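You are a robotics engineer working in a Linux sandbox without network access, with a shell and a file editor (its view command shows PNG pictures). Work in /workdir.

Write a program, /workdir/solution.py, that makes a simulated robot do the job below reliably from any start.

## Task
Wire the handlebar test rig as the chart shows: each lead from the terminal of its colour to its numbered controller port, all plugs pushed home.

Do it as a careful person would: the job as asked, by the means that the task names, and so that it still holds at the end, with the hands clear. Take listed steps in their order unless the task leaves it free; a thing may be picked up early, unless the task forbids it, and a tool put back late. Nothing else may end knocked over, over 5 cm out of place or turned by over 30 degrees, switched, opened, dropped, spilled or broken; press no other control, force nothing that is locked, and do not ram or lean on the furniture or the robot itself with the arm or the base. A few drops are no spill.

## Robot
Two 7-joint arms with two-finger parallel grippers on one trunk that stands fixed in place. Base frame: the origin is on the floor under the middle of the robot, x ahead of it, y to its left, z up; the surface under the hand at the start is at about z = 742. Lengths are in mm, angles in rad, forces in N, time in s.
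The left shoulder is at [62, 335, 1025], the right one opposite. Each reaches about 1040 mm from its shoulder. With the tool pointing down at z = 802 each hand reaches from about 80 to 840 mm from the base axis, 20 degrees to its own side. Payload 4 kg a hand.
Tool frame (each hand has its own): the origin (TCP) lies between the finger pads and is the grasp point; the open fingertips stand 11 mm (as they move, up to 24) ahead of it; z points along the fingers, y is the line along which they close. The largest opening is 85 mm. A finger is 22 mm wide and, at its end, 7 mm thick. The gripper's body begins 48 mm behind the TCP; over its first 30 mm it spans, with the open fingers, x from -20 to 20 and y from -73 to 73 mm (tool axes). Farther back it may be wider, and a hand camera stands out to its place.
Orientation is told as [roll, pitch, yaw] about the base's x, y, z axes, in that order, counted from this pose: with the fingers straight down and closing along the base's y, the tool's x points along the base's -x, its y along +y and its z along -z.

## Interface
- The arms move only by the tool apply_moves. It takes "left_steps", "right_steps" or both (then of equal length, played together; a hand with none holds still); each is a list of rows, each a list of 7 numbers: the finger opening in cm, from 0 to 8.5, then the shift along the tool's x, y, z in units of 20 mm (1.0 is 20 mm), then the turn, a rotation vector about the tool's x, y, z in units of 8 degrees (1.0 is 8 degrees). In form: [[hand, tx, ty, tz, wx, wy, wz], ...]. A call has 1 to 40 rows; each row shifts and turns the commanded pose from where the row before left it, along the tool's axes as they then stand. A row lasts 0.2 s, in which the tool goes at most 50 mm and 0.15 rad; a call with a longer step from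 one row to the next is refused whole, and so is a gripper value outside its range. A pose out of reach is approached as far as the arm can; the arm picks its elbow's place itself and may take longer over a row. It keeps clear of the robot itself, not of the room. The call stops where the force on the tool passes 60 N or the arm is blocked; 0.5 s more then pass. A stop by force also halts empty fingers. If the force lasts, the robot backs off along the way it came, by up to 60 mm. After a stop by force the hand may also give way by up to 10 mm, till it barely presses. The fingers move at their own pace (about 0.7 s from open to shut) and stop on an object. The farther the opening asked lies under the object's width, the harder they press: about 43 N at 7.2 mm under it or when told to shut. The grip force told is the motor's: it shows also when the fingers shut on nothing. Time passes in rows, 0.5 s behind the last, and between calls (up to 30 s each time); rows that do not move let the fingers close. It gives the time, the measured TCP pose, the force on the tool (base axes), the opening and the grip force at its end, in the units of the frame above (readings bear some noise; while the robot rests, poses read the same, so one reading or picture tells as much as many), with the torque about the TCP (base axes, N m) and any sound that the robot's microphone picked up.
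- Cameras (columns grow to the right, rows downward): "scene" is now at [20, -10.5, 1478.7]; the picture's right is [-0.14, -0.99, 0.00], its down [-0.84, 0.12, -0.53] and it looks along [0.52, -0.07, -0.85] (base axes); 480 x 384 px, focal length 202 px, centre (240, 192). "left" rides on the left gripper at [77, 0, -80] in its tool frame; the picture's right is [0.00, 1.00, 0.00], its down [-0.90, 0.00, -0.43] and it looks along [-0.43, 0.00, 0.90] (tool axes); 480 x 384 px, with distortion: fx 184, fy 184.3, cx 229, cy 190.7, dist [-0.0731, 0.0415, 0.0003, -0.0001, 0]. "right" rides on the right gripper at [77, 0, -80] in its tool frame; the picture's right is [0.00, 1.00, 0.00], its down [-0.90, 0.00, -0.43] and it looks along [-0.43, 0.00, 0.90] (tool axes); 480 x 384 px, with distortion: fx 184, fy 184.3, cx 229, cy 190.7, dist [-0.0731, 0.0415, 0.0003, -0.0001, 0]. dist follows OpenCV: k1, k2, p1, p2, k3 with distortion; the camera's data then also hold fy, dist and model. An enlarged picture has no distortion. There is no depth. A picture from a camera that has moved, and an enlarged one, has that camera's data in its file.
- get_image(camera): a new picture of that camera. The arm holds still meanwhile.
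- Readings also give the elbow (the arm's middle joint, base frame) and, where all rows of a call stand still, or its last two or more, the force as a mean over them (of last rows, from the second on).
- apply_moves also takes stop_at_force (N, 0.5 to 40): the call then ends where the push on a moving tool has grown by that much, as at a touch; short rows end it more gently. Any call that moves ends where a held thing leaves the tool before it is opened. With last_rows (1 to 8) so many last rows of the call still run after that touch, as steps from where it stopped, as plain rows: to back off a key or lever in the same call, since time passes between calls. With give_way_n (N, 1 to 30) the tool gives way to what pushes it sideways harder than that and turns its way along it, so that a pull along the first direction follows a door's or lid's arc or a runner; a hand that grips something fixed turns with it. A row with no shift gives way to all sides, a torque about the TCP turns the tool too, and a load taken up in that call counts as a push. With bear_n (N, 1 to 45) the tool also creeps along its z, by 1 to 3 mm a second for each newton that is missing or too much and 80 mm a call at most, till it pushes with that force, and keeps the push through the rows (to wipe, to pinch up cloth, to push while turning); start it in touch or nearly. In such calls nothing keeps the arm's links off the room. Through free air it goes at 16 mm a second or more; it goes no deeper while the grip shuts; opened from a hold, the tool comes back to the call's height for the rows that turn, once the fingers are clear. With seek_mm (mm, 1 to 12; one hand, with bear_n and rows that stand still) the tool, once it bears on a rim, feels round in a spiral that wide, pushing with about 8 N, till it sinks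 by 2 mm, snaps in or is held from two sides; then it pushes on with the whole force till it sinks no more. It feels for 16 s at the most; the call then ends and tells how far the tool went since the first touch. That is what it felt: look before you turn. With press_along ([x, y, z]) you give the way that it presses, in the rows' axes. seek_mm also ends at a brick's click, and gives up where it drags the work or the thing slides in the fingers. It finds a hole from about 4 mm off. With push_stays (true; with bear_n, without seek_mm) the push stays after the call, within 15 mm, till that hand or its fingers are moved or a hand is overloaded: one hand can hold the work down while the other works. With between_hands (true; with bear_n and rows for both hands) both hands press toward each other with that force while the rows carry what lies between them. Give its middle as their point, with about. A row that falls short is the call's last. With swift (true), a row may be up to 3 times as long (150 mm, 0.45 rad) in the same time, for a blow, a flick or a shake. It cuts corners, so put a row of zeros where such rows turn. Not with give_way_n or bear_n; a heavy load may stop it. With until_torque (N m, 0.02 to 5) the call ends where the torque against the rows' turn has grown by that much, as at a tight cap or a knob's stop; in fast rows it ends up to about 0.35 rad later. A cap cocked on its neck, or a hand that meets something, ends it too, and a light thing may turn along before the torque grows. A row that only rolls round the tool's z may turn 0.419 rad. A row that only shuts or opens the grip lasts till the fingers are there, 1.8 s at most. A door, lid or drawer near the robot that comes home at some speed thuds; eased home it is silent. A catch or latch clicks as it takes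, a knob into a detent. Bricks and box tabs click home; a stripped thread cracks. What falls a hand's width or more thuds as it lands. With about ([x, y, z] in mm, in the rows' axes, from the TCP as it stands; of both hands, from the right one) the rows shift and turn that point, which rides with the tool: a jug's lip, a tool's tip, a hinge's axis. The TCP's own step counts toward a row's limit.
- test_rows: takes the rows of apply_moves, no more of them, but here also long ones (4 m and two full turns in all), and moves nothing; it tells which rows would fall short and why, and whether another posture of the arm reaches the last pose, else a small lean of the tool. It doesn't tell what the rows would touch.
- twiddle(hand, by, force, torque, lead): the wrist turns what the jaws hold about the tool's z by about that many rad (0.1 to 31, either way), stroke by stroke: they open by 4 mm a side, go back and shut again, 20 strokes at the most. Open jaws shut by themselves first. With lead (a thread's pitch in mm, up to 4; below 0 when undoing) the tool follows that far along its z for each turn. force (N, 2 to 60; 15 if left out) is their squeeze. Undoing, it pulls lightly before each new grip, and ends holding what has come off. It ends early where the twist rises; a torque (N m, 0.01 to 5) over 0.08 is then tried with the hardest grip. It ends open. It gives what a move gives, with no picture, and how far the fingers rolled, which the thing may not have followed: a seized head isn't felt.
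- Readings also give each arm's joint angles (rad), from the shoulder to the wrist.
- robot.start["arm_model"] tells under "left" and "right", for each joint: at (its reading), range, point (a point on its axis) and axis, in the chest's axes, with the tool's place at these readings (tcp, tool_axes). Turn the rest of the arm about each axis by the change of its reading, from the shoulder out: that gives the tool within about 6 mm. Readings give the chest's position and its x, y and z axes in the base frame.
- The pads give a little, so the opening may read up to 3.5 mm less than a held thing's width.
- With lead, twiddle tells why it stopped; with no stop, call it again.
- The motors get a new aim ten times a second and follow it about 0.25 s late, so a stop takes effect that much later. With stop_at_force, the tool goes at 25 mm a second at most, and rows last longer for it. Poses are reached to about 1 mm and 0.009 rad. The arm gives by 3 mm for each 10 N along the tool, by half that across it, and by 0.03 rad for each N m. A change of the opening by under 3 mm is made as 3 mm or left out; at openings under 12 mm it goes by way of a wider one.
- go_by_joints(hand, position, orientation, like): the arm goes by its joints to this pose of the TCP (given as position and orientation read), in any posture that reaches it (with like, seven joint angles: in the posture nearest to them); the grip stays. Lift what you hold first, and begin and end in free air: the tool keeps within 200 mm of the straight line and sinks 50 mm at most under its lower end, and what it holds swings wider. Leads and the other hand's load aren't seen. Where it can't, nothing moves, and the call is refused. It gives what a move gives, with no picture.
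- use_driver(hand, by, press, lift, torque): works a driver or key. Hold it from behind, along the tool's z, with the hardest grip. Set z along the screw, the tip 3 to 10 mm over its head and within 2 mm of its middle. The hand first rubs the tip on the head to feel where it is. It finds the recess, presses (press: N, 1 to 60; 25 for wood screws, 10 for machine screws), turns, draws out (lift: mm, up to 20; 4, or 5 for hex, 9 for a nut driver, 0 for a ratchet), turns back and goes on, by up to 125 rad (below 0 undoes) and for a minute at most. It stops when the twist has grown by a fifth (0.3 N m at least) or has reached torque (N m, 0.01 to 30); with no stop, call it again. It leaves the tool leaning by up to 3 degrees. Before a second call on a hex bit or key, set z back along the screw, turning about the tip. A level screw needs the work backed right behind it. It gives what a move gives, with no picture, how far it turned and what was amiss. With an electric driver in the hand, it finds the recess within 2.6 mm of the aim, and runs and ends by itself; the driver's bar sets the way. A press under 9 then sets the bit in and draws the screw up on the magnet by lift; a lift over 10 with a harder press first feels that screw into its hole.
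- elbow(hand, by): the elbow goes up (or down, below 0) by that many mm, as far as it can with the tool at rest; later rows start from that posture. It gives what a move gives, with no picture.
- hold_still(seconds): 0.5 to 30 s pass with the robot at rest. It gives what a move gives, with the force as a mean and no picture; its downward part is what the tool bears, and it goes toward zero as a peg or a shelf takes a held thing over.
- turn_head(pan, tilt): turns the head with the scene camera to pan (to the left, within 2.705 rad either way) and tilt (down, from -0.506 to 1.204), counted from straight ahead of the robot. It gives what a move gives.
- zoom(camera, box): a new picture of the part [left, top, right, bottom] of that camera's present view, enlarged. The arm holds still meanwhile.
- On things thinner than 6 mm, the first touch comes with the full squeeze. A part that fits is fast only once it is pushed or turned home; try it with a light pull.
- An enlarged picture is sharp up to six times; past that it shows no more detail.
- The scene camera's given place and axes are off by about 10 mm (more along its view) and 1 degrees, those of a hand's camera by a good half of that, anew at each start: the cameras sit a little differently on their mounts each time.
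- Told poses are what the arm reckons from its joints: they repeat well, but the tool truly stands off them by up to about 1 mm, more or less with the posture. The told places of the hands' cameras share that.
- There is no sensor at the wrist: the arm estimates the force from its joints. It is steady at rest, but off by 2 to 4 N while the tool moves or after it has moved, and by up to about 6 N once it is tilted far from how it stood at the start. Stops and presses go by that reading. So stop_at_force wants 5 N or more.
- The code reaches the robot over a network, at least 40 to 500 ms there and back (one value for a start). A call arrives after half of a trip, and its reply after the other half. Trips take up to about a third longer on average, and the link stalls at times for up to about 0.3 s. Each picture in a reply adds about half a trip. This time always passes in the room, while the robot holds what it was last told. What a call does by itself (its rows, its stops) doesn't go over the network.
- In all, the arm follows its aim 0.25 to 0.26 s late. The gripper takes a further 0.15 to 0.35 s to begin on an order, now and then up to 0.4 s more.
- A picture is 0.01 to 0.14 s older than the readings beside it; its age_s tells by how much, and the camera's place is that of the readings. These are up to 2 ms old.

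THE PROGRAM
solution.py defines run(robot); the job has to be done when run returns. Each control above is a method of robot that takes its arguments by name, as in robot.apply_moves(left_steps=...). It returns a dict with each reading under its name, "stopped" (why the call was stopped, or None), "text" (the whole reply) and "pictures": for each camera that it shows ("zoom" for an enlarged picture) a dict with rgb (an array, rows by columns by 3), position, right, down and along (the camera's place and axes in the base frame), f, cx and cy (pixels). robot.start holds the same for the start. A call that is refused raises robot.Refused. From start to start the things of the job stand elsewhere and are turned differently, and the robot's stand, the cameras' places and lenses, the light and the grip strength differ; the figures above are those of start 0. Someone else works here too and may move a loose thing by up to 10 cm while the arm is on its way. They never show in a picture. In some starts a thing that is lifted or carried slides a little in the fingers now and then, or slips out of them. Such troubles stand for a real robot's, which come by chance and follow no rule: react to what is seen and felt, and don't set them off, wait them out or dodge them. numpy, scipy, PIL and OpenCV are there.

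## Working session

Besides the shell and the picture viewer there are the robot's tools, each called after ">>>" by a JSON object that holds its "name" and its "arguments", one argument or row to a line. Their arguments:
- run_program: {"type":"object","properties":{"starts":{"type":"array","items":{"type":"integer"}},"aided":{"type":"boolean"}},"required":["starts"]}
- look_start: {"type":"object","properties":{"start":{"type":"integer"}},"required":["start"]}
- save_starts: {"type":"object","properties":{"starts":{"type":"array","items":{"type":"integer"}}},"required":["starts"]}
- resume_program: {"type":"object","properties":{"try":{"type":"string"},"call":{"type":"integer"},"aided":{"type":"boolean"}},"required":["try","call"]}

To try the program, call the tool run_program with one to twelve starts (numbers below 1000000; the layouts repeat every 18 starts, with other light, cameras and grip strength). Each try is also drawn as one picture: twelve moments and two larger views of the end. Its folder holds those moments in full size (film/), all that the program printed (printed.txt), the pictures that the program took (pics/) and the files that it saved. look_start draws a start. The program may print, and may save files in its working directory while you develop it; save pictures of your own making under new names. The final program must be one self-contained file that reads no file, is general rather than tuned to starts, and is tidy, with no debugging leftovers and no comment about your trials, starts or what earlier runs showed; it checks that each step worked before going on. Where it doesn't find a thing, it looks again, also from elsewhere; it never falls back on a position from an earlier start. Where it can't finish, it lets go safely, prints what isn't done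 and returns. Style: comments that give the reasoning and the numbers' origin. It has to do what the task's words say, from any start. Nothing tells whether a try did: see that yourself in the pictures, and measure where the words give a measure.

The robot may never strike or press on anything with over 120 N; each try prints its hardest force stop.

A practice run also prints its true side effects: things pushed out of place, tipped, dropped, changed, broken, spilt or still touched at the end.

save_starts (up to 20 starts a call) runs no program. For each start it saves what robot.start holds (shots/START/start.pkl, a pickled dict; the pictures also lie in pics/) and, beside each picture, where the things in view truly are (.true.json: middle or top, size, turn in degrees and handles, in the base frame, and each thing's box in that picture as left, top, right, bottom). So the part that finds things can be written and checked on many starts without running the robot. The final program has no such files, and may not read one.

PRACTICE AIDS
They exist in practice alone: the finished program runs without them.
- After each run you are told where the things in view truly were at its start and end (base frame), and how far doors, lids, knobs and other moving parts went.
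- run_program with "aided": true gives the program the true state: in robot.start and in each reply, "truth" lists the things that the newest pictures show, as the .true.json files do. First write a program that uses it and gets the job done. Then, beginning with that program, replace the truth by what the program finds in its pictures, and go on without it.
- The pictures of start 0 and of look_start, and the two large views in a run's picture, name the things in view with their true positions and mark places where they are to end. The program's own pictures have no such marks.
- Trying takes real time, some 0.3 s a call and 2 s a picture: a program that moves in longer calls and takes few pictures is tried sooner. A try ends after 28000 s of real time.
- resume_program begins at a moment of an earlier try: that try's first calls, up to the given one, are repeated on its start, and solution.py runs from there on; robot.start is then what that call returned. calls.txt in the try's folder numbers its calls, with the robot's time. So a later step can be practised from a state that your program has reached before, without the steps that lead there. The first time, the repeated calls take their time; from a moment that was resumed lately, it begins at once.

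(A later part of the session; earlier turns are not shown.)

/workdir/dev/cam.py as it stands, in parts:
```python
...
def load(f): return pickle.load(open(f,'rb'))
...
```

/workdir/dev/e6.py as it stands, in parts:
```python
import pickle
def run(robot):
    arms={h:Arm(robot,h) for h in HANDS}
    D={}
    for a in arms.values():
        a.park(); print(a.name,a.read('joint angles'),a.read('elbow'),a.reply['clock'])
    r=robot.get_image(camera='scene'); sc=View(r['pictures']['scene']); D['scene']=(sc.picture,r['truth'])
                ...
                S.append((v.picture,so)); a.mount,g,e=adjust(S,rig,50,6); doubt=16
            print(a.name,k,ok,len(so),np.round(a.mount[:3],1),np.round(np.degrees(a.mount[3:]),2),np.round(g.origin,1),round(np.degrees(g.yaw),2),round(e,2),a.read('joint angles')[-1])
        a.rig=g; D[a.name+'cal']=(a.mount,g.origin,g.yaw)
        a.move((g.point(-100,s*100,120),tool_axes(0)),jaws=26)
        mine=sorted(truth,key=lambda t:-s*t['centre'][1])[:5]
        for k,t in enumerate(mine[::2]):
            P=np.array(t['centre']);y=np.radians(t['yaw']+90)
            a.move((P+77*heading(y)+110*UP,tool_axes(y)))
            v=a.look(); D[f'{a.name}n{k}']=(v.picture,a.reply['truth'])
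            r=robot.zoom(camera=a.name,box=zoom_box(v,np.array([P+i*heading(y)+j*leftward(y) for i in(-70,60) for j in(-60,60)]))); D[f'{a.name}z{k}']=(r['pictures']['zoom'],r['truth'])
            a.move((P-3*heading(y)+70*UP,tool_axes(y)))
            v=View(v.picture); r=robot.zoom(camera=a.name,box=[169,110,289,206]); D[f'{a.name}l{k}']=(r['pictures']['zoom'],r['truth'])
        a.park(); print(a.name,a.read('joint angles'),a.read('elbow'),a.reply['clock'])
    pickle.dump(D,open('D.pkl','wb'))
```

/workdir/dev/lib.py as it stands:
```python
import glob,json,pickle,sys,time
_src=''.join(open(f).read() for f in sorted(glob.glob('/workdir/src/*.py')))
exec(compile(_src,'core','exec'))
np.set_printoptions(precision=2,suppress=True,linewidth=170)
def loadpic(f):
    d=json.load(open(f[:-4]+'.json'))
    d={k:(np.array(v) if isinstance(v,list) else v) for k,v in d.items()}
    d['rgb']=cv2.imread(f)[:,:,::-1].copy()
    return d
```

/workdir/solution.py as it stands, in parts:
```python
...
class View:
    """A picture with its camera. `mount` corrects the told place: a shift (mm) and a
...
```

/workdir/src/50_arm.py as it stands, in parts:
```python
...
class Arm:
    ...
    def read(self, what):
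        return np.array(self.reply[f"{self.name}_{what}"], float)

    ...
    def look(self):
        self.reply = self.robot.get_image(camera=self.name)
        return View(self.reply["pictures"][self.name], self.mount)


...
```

>>> {"name": "run_program", "arguments": {
  "starts": [0,1,4,6,12,13],
  "aided": true
}}

```text
start 0: the program crashed; ended at 26 s after 9 calls; force stops 0; side effects: none; picture: runs/008_start0/film.png
truly, at the start (base frame, mm): white rig lead middle [424.0, -204.0, 745.0]; white lead plug middle [573.0, -186.0, 748.0], turned -100.0 degrees; white lead plug middle [526.0, -260.0, 748.0], turned -88.0 degrees; red rig lead middle [432.0, -333.0, 746.0]; red lead plug middle [566.0, -341.0, 748.0], turned -109.0 degrees; red lead plug middle [542.0, -409.0, 748.0], turned -111.0 degrees; green rig lead middle [339.0, 58.0, 744.0]; green lead plug middle [467.0, 93.0, 748.0], turned -91.0 degrees; green lead plug middle [467.0, 21.0, 748.0], turned -91.0 degrees; blue rig lead middle [435.0, 28.0, 745.0]; blue lead plug middle [562.0, 69.0, 748.0], turned -88.0 degrees; blue lead plug middle [565.0, -3.0, 748.0], turned -88.0 degrees; yellow rig lead middle [444.0, -253.0, 746.0]; yellow lead plug middle [575.0, -220.0, 748.0], turned -89.0 degrees; yellow lead plug middle [569.0, -291.0, 748.0], turned -93.0 degrees; scrap tray middle [552.0, -569.0, 756.0], turned -90.0 degrees
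truly, at the end (base frame, mm): white rig lead middle [424.0, -204.0, 745.0]; white lead plug middle [573.0, -186.0, 748.0], turned -100.0 degrees; white lead plug middle [526.0, -260.0, 748.0], turned -88.0 degrees; red rig lead middle [432.0, -333.0, 746.0]; red lead plug middle [566.0, -341.0, 748.0], turned -109.0 degrees; red lead plug middle [542.0, -409.0, 748.0], turned -111.0 degrees; green rig lead middle [339.0, 58.0, 744.0]; green lead plug middle [467.0, 93.0, 748.0], turned -91.0 degrees; green lead plug middle [467.0, 21.0, 748.0], turned -91.0 degrees; blue rig lead middle [435.0, 28.0, 745.0]; blue lead plug middle [562.0, 69.0, 748.0], turned -88.0 degrees; blue lead plug middle [565.0, -3.0, 748.0], turned -88.0 degrees; yellow rig lead middle [444.0, -253.0, 746.0]; yellow lead plug middle [575.0, -220.0, 748.0], turned -89.0 degrees; yellow lead plug middle [569.0, -291.0, 748.0], turned -93.0 degrees; scrap tray middle [552.0, -569.0, 756.0], turned -90.0 degrees
left [-0.311  0.208 -0.058  1.677  0.014  1.26   2.944] [ 141.   362.1 1436.9] 3.1
right [-0.878  0.293 -0.799  1.663  0.22   1.279  2.726] [ 129.1 -424.8 1428.9] 21.7
Rig(origin=array([ 646.06653618, -162.55162511,  784.        ]), yaw=np.float64(0.03490658503988659))
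['yellow', 'blue', 5, 4, 2, 1, 'green', 'red', 'white']
Traceback (most recent call last):
  File "solution.py", line 350, in run
    print(a.name,k,ok,len(so),np.round(a.mount[:3],1),np.round(np.degrees(a.mount[3:]),2),np.round(g.origin,1),round(np.degrees(g.yaw),2),round(e,2),a.read('joint angles')[-1])
                                                                                                                                                     ~~~~~~^^^^^^^^^^^^^^^^
  File "solution.py", line 262, in read
    return np.array(self.reply[f"{self.name}_{what}"], float)
                    ~~~~~~~~~~^^^^^^^^^^^^^^^^^^^^^^^
KeyError: 'left_joint angles'

start 1: the program crashed; ended at 9 s after 8 calls; force stops 0; side effects: none; picture: runs/008_start1/film.png
truly, at the start (base frame, mm): white rig lead middle [507.0, 41.0, 745.0]; white lead plug middle [631.0, 90.0, 748.0], turned -84.0 degrees; white lead plug middle [639.0, 18.0, 748.0], turned -84.0 degrees; red rig lead middle [398.0, -178.0, 745.0]; red lead plug middle [531.0, -168.0, 748.0], turned -104.0 degrees; red lead plug middle [517.0, -239.0, 748.0], turned -104.0 degrees; green rig lead middle [400.0, 169.0, 744.0]; green lead plug middle [520.0, 226.0, 748.0], turned -81.0 degrees; green lead plug middle [532.0, 155.0, 748.0], turned -80.0 degrees; blue rig lead middle [471.0, 184.0, 746.0]; blue lead plug middle [588.0, 234.0, 748.0], turned -78.0 degrees; blue lead plug middle [602.0, 163.0, 748.0], turned -78.0 degrees; yellow rig lead middle [484.0, -193.0, 745.0]; yellow lead plug middle [591.0, -113.0, 748.0], turned -69.0 degrees; yellow lead plug middle [617.0, -180.0, 748.0], turned -69.0 degrees; scrap tray middle [602.0, -419.0, 756.0], turned -90.0 degrees
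truly, at the end (base frame, mm): white rig lead middle [507.0, 41.0, 745.0]; white lead plug middle [631.0, 90.0, 748.0], turned -84.0 degrees; white lead plug middle [639.0, 18.0, 748.0], turned -84.0 degrees; red rig lead middle [398.0, -178.0, 745.0]; red lead plug middle [531.0, -168.0, 748.0], turned -104.0 degrees; red lead plug middle [517.0, -239.0, 748.0], turned -104.0 degrees; green rig lead middle [400.0, 169.0, 744.0]; green lead plug middle [520.0, 226.0, 748.0], turned -81.0 degrees; green lead plug middle [532.0, 155.0, 748.0], turned -80.0 degrees; blue rig lead middle [471.0, 184.0, 746.0]; blue lead plug middle [588.0, 234.0, 748.0], turned -78.0 degrees; blue lead plug middle [602.0, 163.0, 748.0], turned -78.0 degrees; yellow rig lead middle [484.0, -193.0, 745.0]; yellow lead plug middle [591.0, -113.0, 748.0], turned -69.0 degrees; yellow lead plug middle [617.0, -180.0, 748.0], turned -69.0 degrees; red knurled nut middle [582.0, -579.0, 859.0], turned -90.0 degrees
left [-1.059  0.384 -1.098  1.66   0.349  1.316  2.59 ] [ 126.9  466.9 1417. ] 1.6
right [-0.764  0.262 -0.635  1.663  0.161  1.271  2.793] [ 131.8 -407.9 1432.1] 4.4
Rig(origin=array([691.15014799, -20.89193449, 784.        ]), yaw=np.float64(0.03490658503988659))
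['blue', 5, 'green', 'white']
Traceback (most recent call last):
  File "solution.py", line 350, in run
    print(a.name,k,ok,len(so),np.round(a.mount[:3],1),np.round(np.degrees(a.mount[3:]),2),np.round(g.origin,1),round(np.degrees(g.yaw),2),round(e,2),a.read('joint angles')[-1])
                                                                                                                                                     ~~~~~~^^^^^^^^^^^^^^^^
  File "solution.py", line 262, in read
    return np.array(self.reply[f"{self.name}_{what}"], float)
                    ~~~~~~~~~~^^^^^^^^^^^^^^^^^^^^^^^
KeyError: 'left_joint angles'

start 4: the program crashed; ended at 9 s after 8 calls; force stops 0; side effects: none; picture: runs/008_start4/film.png
truly, at the start (base frame, mm): white rig lead middle [454.0, 52.0, 745.0]; white lead plug middle [581.0, 13.0, 748.0], turned -122.0 degrees; white lead plug middle [543.0, -48.0, 748.0], turned -122.0 degrees; red rig lead middle [456.0, -330.0, 745.0]; red lead plug middle [574.0, -268.0, 748.0], turned -78.0 degrees; red lead plug middle [589.0, -339.0, 748.0], turned -78.0 degrees; green rig lead middle [344.0, 288.0, 744.0]; green lead plug middle [477.0, 272.0, 748.0], turned -113.0 degrees; green lead plug middle [449.0, 206.0, 748.0], turned -113.0 degrees; blue rig lead middle [366.0, 143.0, 745.0]; blue lead plug middle [499.0, 129.0, 748.0], turned -112.0 degrees; blue lead plug middle [472.0, 62.0, 748.0], turned -112.0 degrees; yellow rig lead middle [434.0, -89.0, 745.0]; yellow lead plug middle [566.0, -106.0, 748.0], turned -113.0 degrees; yellow lead plug middle [538.0, -172.0, 748.0], turned -113.0 degrees
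truly, at the end (base frame, mm): white rig lead middle [454.0, 52.0, 745.0]; white lead plug middle [581.0, 13.0, 748.0], turned -122.0 degrees; white lead plug middle [543.0, -48.0, 748.0], turned -122.0 degrees; red rig lead middle [456.0, -330.0, 745.0]; red lead plug middle [574.0, -268.0, 748.0], turned -78.0 degrees; red lead plug middle [589.0, -339.0, 748.0], turned -78.0 degrees; green rig lead middle [344.0, 288.0, 744.0]; green lead plug middle [477.0, 272.0, 748.0], turned -113.0 degrees; green lead plug middle [449.0, 206.0, 748.0], turned -113.0 degrees; blue rig lead middle [366.0, 143.0, 745.0]; blue lead plug middle [499.0, 129.0, 748.0], turned -112.0 degrees; blue lead plug middle [472.0, 62.0, 748.0], turned -112.0 degrees; yellow rig lead middle [434.0, -89.0, 745.0]; yellow lead plug middle [566.0, -106.0, 748.0], turned -113.0 degrees; yellow lead plug middle [538.0, -172.0, 748.0], turned -113.0 degrees; red knurled nut middle [532.0, -629.0, 859.0], turned -90.0 degrees
left [-0.503  0.218 -0.283  1.674  0.056  1.257  2.904] [ 135.8  378.1 1436. ] 2.2
right [-1.161  0.557 -1.41   1.656  0.557  1.417  2.375] [ 136.9 -533.2 1384.9] 4.1
Rig(origin=array([648.03356021, -67.65726007, 784.        ]), yaw=np.float64(-0.03490658503988659))
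['yellow', 'blue', 5, 3, 1, 'green', 'red', 'white']
Traceback (most recent call last):
  File "solution.py", line 350, in run
    print(a.name,k,ok,len(so),np.round(a.mount[:3],1),np.round(np.degrees(a.mount[3:]),2),np.round(g.origin,1),round(np.degrees(g.yaw),2),round(e,2),a.read('joint angles')[-1])
                                                                                                                                                     ~~~~~~^^^^^^^^^^^^^^^^
  File "solution.py", line 262, in read
    return np.array(self.reply[f"{self.name}_{what}"], float)
                    ~~~~~~~~~~^^^^^^^^^^^^^^^^^^^^^^^
KeyError: 'left_joint angles'

start 6: the program crashed; ended at 10 s after 8 calls; force stops 0; side effects: none; picture: runs/008_start6/film.png
truly, at the start (base frame, mm): white rig lead middle [441.0, 115.0, 745.0]; white lead plug middle [572.0, 94.0, 748.0], turned -114.0 degrees; white lead plug middle [543.0, 29.0, 748.0], turned -114.0 degrees; red rig lead middle [353.0, -133.0, 745.0]; red lead plug middle [485.0, -114.0, 748.0], turned -94.0 degrees; red lead plug middle [476.0, -185.0, 748.0], turned -98.0 degrees; green rig lead middle [380.0, 359.0, 745.0]; green lead plug middle [514.0, 359.0, 748.0], turned -106.0 degrees; green lead plug middle [494.0, 289.0, 748.0], turned -106.0 degrees; blue rig lead middle [372.0, 208.0, 745.0]; blue lead plug middle [505.0, 219.0, 748.0], turned -99.0 degrees; blue lead plug middle [491.0, 153.0, 748.0], turned -105.0 degrees; yellow rig lead middle [451.0, -112.0, 745.0]; yellow lead plug middle [560.0, -45.0, 748.0], turned -83.0 degrees; yellow lead plug middle [589.0, -112.0, 748.0], turned -74.0 degrees; scrap tray middle [552.0, -369.0, 756.0], turned -90.0 degrees
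truly, at the end (base frame, mm): white rig lead middle [441.0, 115.0, 745.0]; white lead plug middle [572.0, 94.0, 748.0], turned -114.0 degrees; white lead plug middle [543.0, 29.0, 748.0], turned -114.0 degrees; red rig lead middle [353.0, -133.0, 745.0]; red lead plug middle [485.0, -114.0, 748.0], turned -94.0 degrees; red lead plug middle [476.0, -185.0, 748.0], turned -98.0 degrees; green rig lead middle [380.0, 359.0, 745.0]; green lead plug middle [514.0, 359.0, 748.0], turned -106.0 degrees; green lead plug middle [494.0, 289.0, 748.0], turned -106.0 degrees; blue rig lead middle [372.0, 208.0, 745.0]; blue lead plug middle [505.0, 219.0, 748.0], turned -99.0 degrees; blue lead plug middle [491.0, 153.0, 748.0], turned -105.0 degrees; yellow rig lead middle [451.0, -112.0, 745.0]; yellow lead plug middle [560.0, -45.0, 748.0], turned -83.0 degrees; yellow lead plug middle [589.0, -112.0, 748.0], turned -74.0 degrees; red knurled nut middle [532.0, -529.0, 859.0], turned -90.0 degrees
left [-0.565  0.225 -0.367  1.674  0.08   1.26   2.871] [ 135.   383.9 1435. ] 1.6
right [-0.654  0.237 -0.485  1.672  0.113  1.26   2.838] [ 132.9 -393.2 1434.1] 4.5
Rig(origin=array([630.,  55., 784.]), yaw=np.float64(0.0))
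['yellow', 'blue', 5, 4, 2, 'green', 'red', 'white']
Traceback (most recent call last):
  File "solution.py", line 350, in run
    print(a.name,k,ok,len(so),np.round(a.mount[:3],1),np.round(np.degrees(a.mount[3:]),2),np.round(g.origin,1),round(np.degrees(g.yaw),2),round(e,2),a.read('joint angles')[-1])
                                                                                                                                                     ~~~~~~^^^^^^^^^^^^^^^^
  File "solution.py", line 262, in read
    return np.array(self.reply[f"{self.name}_{what}"], float)
                    ~~~~~~~~~~^^^^^^^^^^^^^^^^^^^^^^^
KeyError: 'left_joint angles'

start 12: the program crashed; ended at 29 s after 9 calls; force stops 0; side effects: none; picture: runs/008_start12/film.png
truly, at the start (base frame, mm): white rig lead middle [461.0, -122.0, 745.0]; white lead plug middle [592.0, -98.0, 748.0], turned -95.0 degrees; white lead plug middle [586.0, -169.0, 748.0], turned -95.0 degrees; red rig lead middle [466.0, -409.0, 745.0]; red lead plug middle [595.0, -376.0, 748.0], turned -91.0 degrees; red lead plug middle [593.0, -448.0, 748.0], turned -91.0 degrees; green rig lead middle [409.0, 124.0, 744.0]; green lead plug middle [522.0, 196.0, 748.0], turned -71.0 degrees; green lead plug middle [539.0, 134.0, 748.0], turned -76.0 degrees; blue rig lead middle [450.0, 56.0, 746.0]; blue lead plug middle [584.0, 72.0, 748.0], turned -98.0 degrees; blue lead plug middle [569.0, -1.0, 748.0], turned -103.0 degrees; yellow rig lead middle [454.0, -254.0, 745.0]; yellow lead plug middle [584.0, -223.0, 748.0], turned -92.0 degrees; yellow lead plug middle [581.0, -295.0, 748.0], turned -92.0 degrees; scrap tray middle [602.0, -569.0, 756.0], turned -90.0 degrees
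truly, at the end (base frame, mm): white rig lead middle [461.0, -122.0, 745.0]; white lead plug middle [592.0, -98.0, 748.0], turned -95.0 degrees; white lead plug middle [586.0, -169.0, 748.0], turned -95.0 degrees; red rig lead middle [466.0, -409.0, 745.0]; red lead plug middle [595.0, -376.0, 748.0], turned -91.0 degrees; red lead plug middle [593.0, -448.0, 748.0], turned -91.0 degrees; green rig lead middle [409.0, 124.0, 744.0]; green lead plug middle [522.0, 196.0, 748.0], turned -71.0 degrees; green lead plug middle [539.0, 134.0, 748.0], turned -76.0 degrees; blue rig lead middle [450.0, 56.0, 746.0]; blue lead plug middle [584.0, 72.0, 748.0], turned -98.0 degrees; blue lead plug middle [569.0, -1.0, 748.0], turned -103.0 degrees; yellow rig lead middle [454.0, -254.0, 745.0]; yellow lead plug middle [584.0, -223.0, 748.0], turned -92.0 degrees; yellow lead plug middle [581.0, -295.0, 748.0], turned -92.0 degrees; scrap tray middle [602.0, -569.0, 756.0], turned -90.0 degrees
left [-0.51   0.222 -0.305  1.672  0.072  1.26   2.885] [ 136.1  379.2 1435.7] 3.0
right [-0.883  0.291 -0.801  1.665  0.216  1.278  2.731] [ 129.  -425.  1428.8] 21.9
Rig(origin=array([ 690., -165.,  784.]), yaw=np.float64(0.0))
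['blue', 4, 3, 2, 1, 'green', 'red', 'white']
Traceback (most recent call last):
  File "solution.py", line 350, in run
    print(a.name,k,ok,len(so),np.round(a.mount[:3],1),np.round(np.degrees(a.mount[3:]),2),np.round(g.origin,1),round(np.degrees(g.yaw),2),round(e,2),a.read('joint angles')[-1])
                                                                                                                                                     ~~~~~~^^^^^^^^^^^^^^^^
  File "solution.py", line 262, in read
    return np.array(self.reply[f"{self.name}_{what}"], float)
                    ~~~~~~~~~~^^^^^^^^^^^^^^^^^^^^^^^
KeyError: 'left_joint angles'

start 13: the program crashed; ended at 10 s after 8 calls; force stops 0; side effects: none; picture: runs/008_start13/film.png
truly, at the start (base frame, mm): white rig lead middle [434.0, -14.0, 745.0]; white lead plug middle [567.0, 1.0, 748.0], turned -99.0 degrees; white lead plug middle [555.0, -70.0, 748.0], turned -99.0 degrees; red rig lead middle [437.0, -315.0, 745.0]; red lead plug middle [569.0, -302.0, 748.0], turned -100.0 degrees; red lead plug middle [557.0, -373.0, 748.0], turned -100.0 degrees; green rig lead middle [422.0, 299.0, 745.0]; green lead plug middle [555.0, 295.0, 748.0], turned -107.0 degrees; green lead plug middle [534.0, 226.0, 748.0], turned -107.0 degrees; blue rig lead middle [377.0, 125.0, 745.0]; blue lead plug middle [509.0, 143.0, 748.0], turned -98.0 degrees; blue lead plug middle [499.0, 71.0, 748.0], turned -98.0 degrees; yellow rig lead middle [461.0, -146.0, 745.0]; yellow lead plug middle [591.0, -117.0, 748.0], turned -93.0 degrees; yellow lead plug middle [587.0, -189.0, 748.0], turned -93.0 degrees; scrap tray middle [552.0, -469.0, 756.0], turned -90.0 degrees
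truly, at the end (base frame, mm): white rig lead middle [434.0, -14.0, 745.0]; white lead plug middle [567.0, 1.0, 748.0], turned -99.0 degrees; white lead plug middle [555.0, -70.0, 748.0], turned -99.0 degrees; red rig lead middle [437.0, -315.0, 745.0]; red lead plug middle [569.0, -302.0, 748.0], turned -100.0 degrees; red lead plug middle [557.0, -373.0, 748.0], turned -100.0 degrees; green rig lead middle [422.0, 299.0, 745.0]; green lead plug middle [555.0, 295.0, 748.0], turned -107.0 degrees; green lead plug middle [534.0, 226.0, 748.0], turned -107.0 degrees; blue rig lead middle [377.0, 125.0, 745.0]; blue lead plug middle [509.0, 143.0, 748.0], turned -98.0 degrees; blue lead plug middle [499.0, 71.0, 748.0], turned -98.0 degrees; yellow rig lead middle [461.0, -146.0, 745.0]; yellow lead plug middle [591.0, -117.0, 748.0], turned -93.0 degrees; yellow lead plug middle [587.0, -189.0, 748.0], turned -93.0 degrees; red knurled nut middle [532.0, -629.0, 859.0], turned -90.0 degrees
left [-0.845  0.281 -0.745  1.663  0.194  1.276  2.756] [ 129.   419.  1429.9] 2.6
right [-1.138  0.473 -1.283  1.658  0.459  1.358  2.475] [ 129.  -502.9 1402. ] 4.3
Rig(origin=array([627.23672914, -53.14212659, 784.        ]), yaw=np.float64(0.03490658503988659))
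['yellow', 'blue', 3, 'green', 'red']
Traceback (most recent call last):
  File "solution.py", line 350, in run
    print(a.name,k,ok,len(so),np.round(a.mount[:3],1),np.round(np.degrees(a.mount[3:]),2),np.round(g.origin,1),round(np.degrees(g.yaw),2),round(e,2),a.read('joint angles')[-1])
                                                                                                                                                     ~~~~~~^^^^^^^^^^^^^^^^
  File "solution.py", line 262, in read
    return np.array(self.reply[f"{self.name}_{what}"], float)
                    ~~~~~~~~~~^^^^^^^^^^^^^^^^^^^^^^^
KeyError: 'left_joint angles'
```

```bash
cd /workdir; for d in $(ls -d runs/* | tail -6); do echo $d; cut -c1-200 $d/printed.txt | grep -v "^\(left\|right\) [1234] True [4-9]"; done
```

```text
runs/008_start0
left [-0.311  0.208 -0.058  1.677  0.014  1.26   2.944] [ 141.   362.1 1436.9] 3.1
right [-0.878  0.293 -0.799  1.663  0.22   1.279  2.726] [ 129.1 -424.8 1428.9] 21.7
Rig(origin=array([ 646.06653618, -162.55162511,  784.        ]), yaw=np.float64(0.03490658503988659))
['yellow', 'blue', 5, 4, 2, 1, 'green', 'red', 'white']
Traceback (most recent call last):
  File "solution.py", line 350, in run
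    print(a.name,k,ok,len(so),np.round(a.mount[:3],1),np.round(np.degrees(a.mount[3:]),2),np.round(g.origin,1),round(np.degrees(g.yaw),2),round(e,2),a.read('joint angles')[-1])
                                                                                                                                                     ~~~~~~^^^^^^^^^^^^^^^^
  File "solution.py", line 262, in read
    return np.array(self.reply[f"{self.name}_{what}"], float)
                    ~~~~~~~~~~^^^^^^^^^^^^^^^^^^^^^^^
KeyError: 'left_joint angles'
runs/008_start1
left [-1.059  0.384 -1.098  1.66   0.349  1.316  2.59 ] [ 126.9  466.9 1417. ] 1.6
right [-0.764  0.262 -0.635  1.663  0.161  1.271  2.793] [ 131.8 -407.9 1432.1] 4.4
Rig(origin=array([691.15014799, -20.89193449, 784.        ]), yaw=np.float64(0.03490658503988659))
['blue', 5, 'green', 'white']
Traceback (most recent call last):
  File "solution.py", line 350, in run
    print(a.name,k,ok,len(so),np.round(a.mount[:3],1),np.round(np.degrees(a.mount[3:]),2),np.round(g.origin,1),round(np.degrees(g.yaw),2),round(e,2),a.read('joint angles')[-1])
                                                                                                                                                     ~~~~~~^^^^^^^^^^^^^^^^
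  File "solution.py", line 262, in read
    return np.array(self.reply[f"{self.name}_{what}"], float)
                    ~~~~~~~~~~^^^^^^^^^^^^^^^^^^^^^^^
KeyError: 'left_joint angles'
runs/008_start12
left [-0.51   0.222 -0.305  1.672  0.072  1.26   2.885] [ 136.1  379.2 1435.7] 3.0
right [-0.883  0.291 -0.801  1.665  0.216  1.278  2.731] [ 129.  -425.  1428.8] 21.9
Rig(origin=array([ 690., -165.,  784.]), yaw=np.float64(0.0))
['blue', 4, 3, 2, 1, 'green', 'red', 'white']
Traceback (most recent call last):
  File "solution.py", line 350, in run
    print(a.name,k,ok,len(so),np.round(a.mount[:3],1),np.round(np.degrees(a.mount[3:]),2),np.round(g.origin,1),round(np.degrees(g.yaw),2),round(e,2),a.read('joint angles')[-1])
                                                                                                                                                     ~~~~~~^^^^^^^^^^^^^^^^
  File "solution.py", line 262, in read
    return np.array(self.reply[f"{self.name}_{what}"], float)
                    ~~~~~~~~~~^^^^^^^^^^^^^^^^^^^^^^^
KeyError: 'left_joint angles'
runs/008_start13
left [-0.845  0.281 -0.745  1.663  0.194  1.276  2.756] [ 129.   419.  1429.9] 2.6
right [-1.138  0.473 -1.283  1.658  0.459  1.358  2.475] [ 129.  -502.9 1402. ] 4.3
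Rig(origin=array([627.23672914, -53.14212659, 784.        ]), yaw=np.float64(0.03490658503988659))
['yellow', 'blue', 3, 'green', 'red']
Traceback (most recent call last):
  File "solution.py", line 350, in run
    print(a.name,k,ok,len(so),np.round(a.mount[:3],1),np.round(np.degrees(a.mount[3:]),2),np.round(g.origin,1),round(np.degrees(g.yaw),2),round(e,2),a.read('joint angles')[-1])
                                                                                                                                                     ~~~~~~^^^^^^^^^^^^^^^^
  File "solution.py", line 262, in read
    return np.array(self.reply[f"{self.name}_{what}"], float)
                    ~~~~~~~~~~^^^^^^^^^^^^^^^^^^^^^^^
KeyError: 'left_joint angles'
runs/008_start4
left [-0.503  0.218 -0.283  1.674  0.056  1.257  2.904] [ 135.8  378.1 1436. ] 2.2
right [-1.161  0.557 -1.41   1.656  0.557  1.417  2.375] [ 136.9 -533.2 1384.9] 4.1
Rig(origin=array([648.03356021, -67.65726007, 784.        ]), yaw=np.float64(-0.03490658503988659))
['yellow', 'blue', 5, 3, 1, 'green', 'red', 'white']
Traceback (most recent call last):
  File "solution.py", line 350, in run
    print(a.name,k,ok,len(so),np.round(a.mount[:3],1),np.round(np.degrees(a.mount[3:]),2),np.round(g.origin,1),round(np.degrees(g.yaw),2),round(e,2),a.read('joint angles')[-1])
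                                                                                                                                                     ~~~~~~^^^^^^^^^^^^^^^^
  File "solution.py", line 262, in read
    return np.array(self.reply[f"{self.name}_{what}"], float)
                    ~~~~~~~~~~^^^^^^^^^^^^^^^^^^^^^^^
KeyError: 'left_joint angles'
runs/008_start6
left [-0.565  0.225 -0.367  1.674  0.08   1.26   2.871] [ 135.   383.9 1435. ] 1.6
right [-0.654  0.237 -0.485  1.672  0.113  1.26   2.838] [ 132.9 -393.2 1434.1] 4.5
Rig(origin=array([630.,  55., 784.]), yaw=np.float64(0.0))
['yellow', 'blue', 5, 4, 2, 'green', 'red', 'white']
Traceback (most recent call last):
  File "solution.py", line 350, in run
    print(a.name,k,ok,len(so),np.round(a.mount[:3],1),np.round(np.degrees(a.mount[3:]),2),np.round(g.origin,1),round(np.degrees(g.yaw),2),round(e,2),a.read('joint angles')[-1])
                                                                                                                                                     ~~~~~~^^^^^^^^^^^^^^^^
  File "solution.py", line 262, in read
    return np.array(self.reply[f"{self.name}_{what}"], float)
                    ~~~~~~~~~~^^^^^^^^^^^^^^^^^^^^^^^
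KeyError: 'left_joint angles'
```

```bash
cd /workdir; python3 - <<'EOF'
s=open('src/50_arm.py').read()
s=s.replace('''        self.reply = self.robot.get_image(camera=self.name)
        return View(self.reply["pictures"][self.name], self.mount)''','''        return View(self.robot.get_image(camera=self.name)["pictures"][self.name], self.mount)''')
open('src/50_arm.py','w').write(s)
s=open('dev/e6.py').read()
s=s.replace("a.reply['truth']","None").replace("import pickle\n","import pickle\n_log=open('log.txt','w')\ndef print(*a):\n    _log.write(' '.join(map(str,a))+'\\n');_log.flush()\n")
open('dev/e6.py','w').write(s)
EOF
rm -rf runs/008*; cat src/*.py dev/e6.py > solution.py
```

```text
(no output)
```

>>> {"name": "run_program", "arguments": {
  "starts": [1,12,13],
  "aided": true
}}

```text
start 1: the program ran to its end; ended at 77 s after 64 calls; force stops 0; side effects: none; picture: runs/009_start1/film.png
truly, at the start (base frame, mm): white rig lead middle [507.0, 41.0, 745.0]; white lead plug middle [631.0, 90.0, 748.0], turned -84.0 degrees; white lead plug middle [639.0, 18.0, 748.0], turned -84.0 degrees; red rig lead middle [398.0, -178.0, 745.0]; red lead plug middle [531.0, -168.0, 748.0], turned -104.0 degrees; red lead plug middle [517.0, -239.0, 748.0], turned -104.0 degrees; green rig lead middle [400.0, 169.0, 744.0]; green lead plug middle [520.0, 226.0, 748.0], turned -81.0 degrees; green lead plug middle [532.0, 155.0, 748.0], turned -80.0 degrees; blue rig lead middle [471.0, 184.0, 746.0]; blue lead plug middle [588.0, 234.0, 748.0], turned -78.0 degrees; blue lead plug middle [602.0, 163.0, 748.0], turned -78.0 degrees; yellow rig lead middle [484.0, -193.0, 745.0]; yellow lead plug middle [591.0, -113.0, 748.0], turned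 -69.0 degrees; yellow lead plug middle [617.0, -180.0, 748.0], turned -69.0 degrees; scrap tray middle [602.0, -419.0, 756.0], turned -90.0 degrees
truly, at the end (base frame, mm): white rig lead middle [507.0, 41.0, 745.0]; white lead plug middle [631.0, 90.0, 748.0], turned -84.0 degrees; white lead plug middle [639.0, 18.0, 748.0], turned -84.0 degrees; red rig lead middle [398.0, -178.0, 745.0]; red lead plug middle [531.0, -168.0, 748.0], turned -104.0 degrees; red lead plug middle [517.0, -239.0, 748.0], turned -104.0 degrees; green rig lead middle [400.0, 169.0, 744.0]; green lead plug middle [520.0, 226.0, 748.0], turned -81.0 degrees; green lead plug middle [532.0, 155.0, 748.0], turned -80.0 degrees; blue rig lead middle [471.0, 184.0, 746.0]; blue lead plug middle [588.0, 234.0, 748.0], turned -78.0 degrees; blue lead plug middle [602.0, 163.0, 748.0], turned -78.0 degrees; yellow rig lead middle [484.0, -193.0, 745.0]; yellow lead plug middle [591.0, -113.0, 748.0], turned -69.0 degrees; yellow lead plug middle [617.0, -180.0, 748.0], turned -69.0 degrees; red knurled nut middle [582.0, -579.0, 859.0], turned -90.0 degrees

start 12: the program ran to its end; ended at 100 s after 65 calls; force stops 0; side effects: none; picture: runs/009_start12/film.png
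truly, at the start (base frame, mm): white rig lead middle [461.0, -122.0, 745.0]; white lead plug middle [592.0, -98.0, 748.0], turned -95.0 degrees; white lead plug middle [586.0, -169.0, 748.0], turned -95.0 degrees; red rig lead middle [466.0, -409.0, 745.0]; red lead plug middle [595.0, -376.0, 748.0], turned -91.0 degrees; red lead plug middle [593.0, -448.0, 748.0], turned -91.0 degrees; green rig lead middle [409.0, 124.0, 744.0]; green lead plug middle [522.0, 196.0, 748.0], turned -71.0 degrees; green lead plug middle [539.0, 134.0, 748.0], turned -76.0 degrees; blue rig lead middle [450.0, 56.0, 746.0]; blue lead plug middle [584.0, 72.0, 748.0], turned -98.0 degrees; blue lead plug middle [569.0, -1.0, 748.0], turned -103.0 degrees; yellow rig lead middle [454.0, -254.0, 745.0]; yellow lead plug middle [584.0, -223.0, 748.0], turned -92.0 degrees; yellow lead plug middle [581.0, -295.0, 748.0], turned -92.0 degrees; scrap tray middle [602.0, -569.0, 756.0], turned -90.0 degrees
truly, at the end (base frame, mm): white rig lead middle [461.0, -122.0, 745.0]; white lead plug middle [592.0, -98.0, 748.0], turned -95.0 degrees; white lead plug middle [586.0, -169.0, 748.0], turned -95.0 degrees; red rig lead middle [466.0, -409.0, 745.0]; red lead plug middle [595.0, -376.0, 748.0], turned -91.0 degrees; green rig lead middle [409.0, 124.0, 744.0]; green lead plug middle [539.0, 134.0, 748.0], turned -76.0 degrees; blue rig lead middle [450.0, 56.0, 746.0]; blue lead plug middle [584.0, 72.0, 748.0], turned -98.0 degrees; blue lead plug middle [569.0, -1.0, 748.0], turned -103.0 degrees; yellow rig lead middle [454.0, -254.0, 745.0]; yellow lead plug middle [584.0, -223.0, 748.0], turned -92.0 degrees; yellow lead plug middle [581.0, -295.0, 748.0], turned -92.0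 degrees; folded blue t-shirt middle [456.0, 414.0, 769.0], turned -89.0 degrees; folded blue t-shirt middle [474.0, 419.0, 749.0], turned -91.0 degrees; black logger middle [378.0, 620.0, 749.0], turned -6.0 degrees

start 13: the program ran to its end; ended at 73 s after 64 calls; force stops 0; side effects: none; picture: runs/009_start13/film.png
truly, at the start (base frame, mm): white rig lead middle [434.0, -14.0, 745.0]; white lead plug middle [567.0, 1.0, 748.0], turned -99.0 degrees; white lead plug middle [555.0, -70.0, 748.0], turned -99.0 degrees; red rig lead middle [437.0, -315.0, 745.0]; red lead plug middle [569.0, -302.0, 748.0], turned -100.0 degrees; red lead plug middle [557.0, -373.0, 748.0], turned -100.0 degrees; green rig lead middle [422.0, 299.0, 745.0]; green lead plug middle [555.0, 295.0, 748.0], turned -107.0 degrees; green lead plug middle [534.0, 226.0, 748.0], turned -107.0 degrees; blue rig lead middle [377.0, 125.0, 745.0]; blue lead plug middle [509.0, 143.0, 748.0], turned -98.0 degrees; blue lead plug middle [499.0, 71.0, 748.0], turned -98.0 degrees; yellow rig lead middle [461.0, -146.0, 745.0]; yellow lead plug middle [591.0, -117.0, 748.0], turned -93.0 degrees; yellow lead plug middle [587.0, -189.0, 748.0], turned -93.0 degrees; scrap tray middle [552.0, -469.0, 756.0], turned -90.0 degrees
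truly, at the end (base frame, mm): white rig lead middle [434.0, -14.0, 745.0]; white lead plug middle [567.0, 1.0, 748.0], turned -99.0 degrees; white lead plug middle [555.0, -70.0, 748.0], turned -99.0 degrees; red rig lead middle [437.0, -315.0, 745.0]; red lead plug middle [569.0, -302.0, 748.0], turned -100.0 degrees; red lead plug middle [557.0, -373.0, 748.0], turned -100.0 degrees; green rig lead middle [422.0, 299.0, 745.0]; green lead plug middle [534.0, 226.0, 748.0], turned -107.0 degrees; blue rig lead middle [377.0, 125.0, 745.0]; blue lead plug middle [509.0, 143.0, 748.0], turned -98.0 degrees; blue lead plug middle [499.0, 71.0, 748.0], turned -98.0 degrees; yellow rig lead middle [461.0, -146.0, 745.0]; yellow lead plug middle [591.0, -117.0, 748.0], turned -93.0 degrees; yellow lead plug middle [587.0, -189.0, 748.0], turned -93.0 degrees; folded blue t-shirt middle [406.0, 514.0, 769.0], turned -89.0 degrees; red knurled nut middle [532.0, -629.0, 859.0], turned -90.0 degrees
```

```bash
cd /workdir; for d in $(ls -d runs/* | tail -3); do echo $d; cut -c1-200 $d/log.txt | grep -v "^\(left\|right\) [1234] True [4-9]"; done
```

```text
runs/009_start1
left [-1.054  0.386 -1.098  1.658  0.353  1.318  2.59 ] [ 127.9  466.9 1417. ] 2.4
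right [-0.764  0.262 -0.635  1.663  0.161  1.272  2.793] [ 131.8 -407.9 1432.1] 5.2
Rig(origin=array([691.15014799, -20.89193449, 784.        ]), yaw=np.float64(0.03490658503988659))
['blue', 5, 'green', 'white']
left 0 True 9 [-0.2  0.   0.1] [ 0.   -0.03 -0.03] [685.9  -8.9 786.2] 0.48 0.05 1.81
left 3 True 0 [ 0.2 -2.4  3.6] [ 0.27  0.34 -0.38] [686.6 -10.3 783. ] -0.04 0.09 1.986
left 5 True 5 [ 0.7 -2.3  3.6] [ 0.17  0.37 -0.42] [686.4 -10.1 782.8] -0.06 0.13 1.386
left [-0.906  0.302 -0.841  1.663  0.236  1.281  2.717] [ 128.9  430.2 1428. ] 40.6
right 0 True 7 [-0.1  0.  -0. ] [ 0.02 -0.41 -0.41] [689.3 -11.9 782.2] -0.37 0.1 2.093
right 1 True 0 [-0.1  0.  -0. ] [ 0.02 -0.41 -0.41] [689.3 -11.9 782.2] -0.37 0.1 2.419
right 4 True 0 [ 0.6  0.1 -1.9] [ 0.08 -0.62 -0.22] [687.5 -10.2 783.8] -0.08 0.08 2.04
right 5 True 5 [ 1.1  0.5 -2.2] [ 0.1  -0.53 -0.27] [688.  -10.2 784.3] -0.15 0.12 1.442
right [-0.698  0.244 -0.536  1.667  0.127  1.265  2.831] [ 131.8 -398.  1434. ] 76.8
runs/009_start12
left [-0.511  0.216 -0.304  1.677  0.068  1.255  2.887] [ 134.1  378.2 1435.7] 3.0
right [-0.89   0.297 -0.813  1.662  0.222  1.283  2.721] [ 129.  -427.  1428.9] 22.0
Rig(origin=array([ 690., -165.,  784.]), yaw=np.float64(0.0))
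['blue', 4, 3, 2, 1, 'green', 'red', 'white']
left 0 True 8 [-0.1  0.1  0. ] [0.01 0.3  0.3 ] [ 680.7 -160.8  779.6] 0.83 0.08 1.998
left 1 True 0 [-0.1  0.1  0. ] [0.01 0.3  0.3 ] [ 680.7 -160.8  779.6] 0.83 0.08 2.337
left 3 False 4 [0.3 6.9 3.2] [-0.02  0.34  0.26] [ 687.5 -160.7  782.1] 0.76 0.1 1.894
left 5 True 5 [2.5 7.5 2.1] [ 0.17  0.82 -0.21] [ 686.8 -160.7  783.9] 0.1 0.13 1.768
left [-0.426  0.216 -0.183  1.672  0.031  1.26   2.927] [ 139.  372. 1436.] 62.3
right 0 True 7 [-0.  0.  0.] [0.01 0.35 0.35] [ 687.  -161.5  783.6] 0.99 0.05 2.264
right 1 True 0 [-0.  0.  0.] [0.01 0.35 0.35] [ 687.  -161.5  783.6] 0.99 0.05 2.615
right 4 True 0 [ 2.8  2.5 -1.4] [-0.84  0.82 -0.11] [ 686.8 -160.9  783.3] 0.27 0.14 2.07
right 5 True 4 [ 3.5  2.7 -1.6] [-0.81  0.9  -0.19] [ 687.1 -160.7  783.6] 0.18 0.14 1.398
right [-0.977  0.328 -0.944  1.66   0.269  1.292  2.677] [ 125.9 -443.1 1425. ] 99.6
runs/009_start13
left [-0.846  0.279 -0.744  1.663  0.194  1.278  2.754] [ 129.   418.  1429.9] 1.8
right [-1.136  0.475 -1.283  1.658  0.463  1.36   2.478] [ 128.8 -503.8 1402. ] 3.6
Rig(origin=array([627.23672914, -53.14212659, 784.        ]), yaw=np.float64(0.03490658503988659))
['yellow', 'blue', 3, 'green', 'red']
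left 0 True 8 [ 0.1 -0.1 -0.1] [-0.   -0.08 -0.07] [637.2 -60.7 785.9] 0.4 0.09 1.709
left 3 True 0 [ 1.  -0.7  1.3] [-0.15  0.1  -0.19] [637.1 -61.  784. ] 0.25 0.2 1.911
left 5 True 5 [0.  0.4 1. ] [-0.17  0.03 -0.15] [638.  -61.4 784.7] 0.29 0.29 1.363
left [-0.766  0.264 -0.642  1.662  0.166  1.274  2.782] [ 132.   407.9 1432. ] 40.9
right 0 True 8 [ 0.1 -0.1 -0.1] [ 0.01 -0.27 -0.25] [638.1 -59.5 782.4] -0.49 0.07 1.751
right 1 True 0 [ 0.1 -0.1 -0.1] [ 0.01 -0.27 -0.25] [638.1 -59.5 782.4] -0.49 0.07 2.206
right 4 True 0 [-2.9  0.7 -0.1] [ 0.06 -0.59  0.04] [638.2 -60.7 783.2] -0.07 0.1 1.81
right 5 True 5 [-3.   0.9 -0.4] [ 0.1  -0.66  0.17] [638.3 -60.6 783.5] 0.12 0.18 1.164
right [-1.096  0.421 -1.18   1.658  0.396  1.333  2.552] [ 128.1 -482.1 1410.8] 72.6
```

```bash
cd /workdir; cat > dev/show.py <<'EOF'
import cv2,numpy as np
def sheet(out,items,cols,sc=1.0):
    ims=[]
    for n,im in items:
        im=np.clip(im,0,255).astype(np.uint8)
        if im.ndim==2: im=np.dstack([im]*3)
        im=cv2.resize(np.ascontiguousarray(im[:,:,::-1]),None,fx=sc,fy=sc,interpolation=cv2.INTER_CUBIC if sc>1 else cv2.INTER_AREA)
        cv2.putText(im,str(n),(3,13),0,0.45,(255,0,255),1); ims.append(im)
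    H=max(i.shape[0] for i in ims);W=max(i.shape[1] for i in ims)
    ims=[np.pad(i,((0,H-i.shape[0]+1),(0,W-i.shape[1]+1),(0,0))) for i in ims]
    while len(ims)%cols: ims.append(np.zeros_like(ims[0]))
    cv2.imwrite(out,np.vstack([np.hstack(ims[i:i+cols]) for i in range(0,len(ims),cols)]))
EOF
echo "exec(open('/workdir/dev/show.py').read())" >> dev/lib.py
python3 - <<'EOF'
exec(open('dev/lib.py').read())
D=pickle.load(open('runs/009_start1/D.pkl','rb'));E=pickle.load(open('runs/009_start13/D.pkl','rb'))
sheet('v/a.png',[(k,D[k][0]['rgb']) for k in 'right0 right1 right2 right3 right4 right5 chart ovl ovr leftn0 leftz0 leftl0'.split()]+[(k,E[k][0]['rgb']) for k in 'ovl rightn2 rightz2 rightl2'.split()],4,0.85)
EOF
```

```text
(no output)
```

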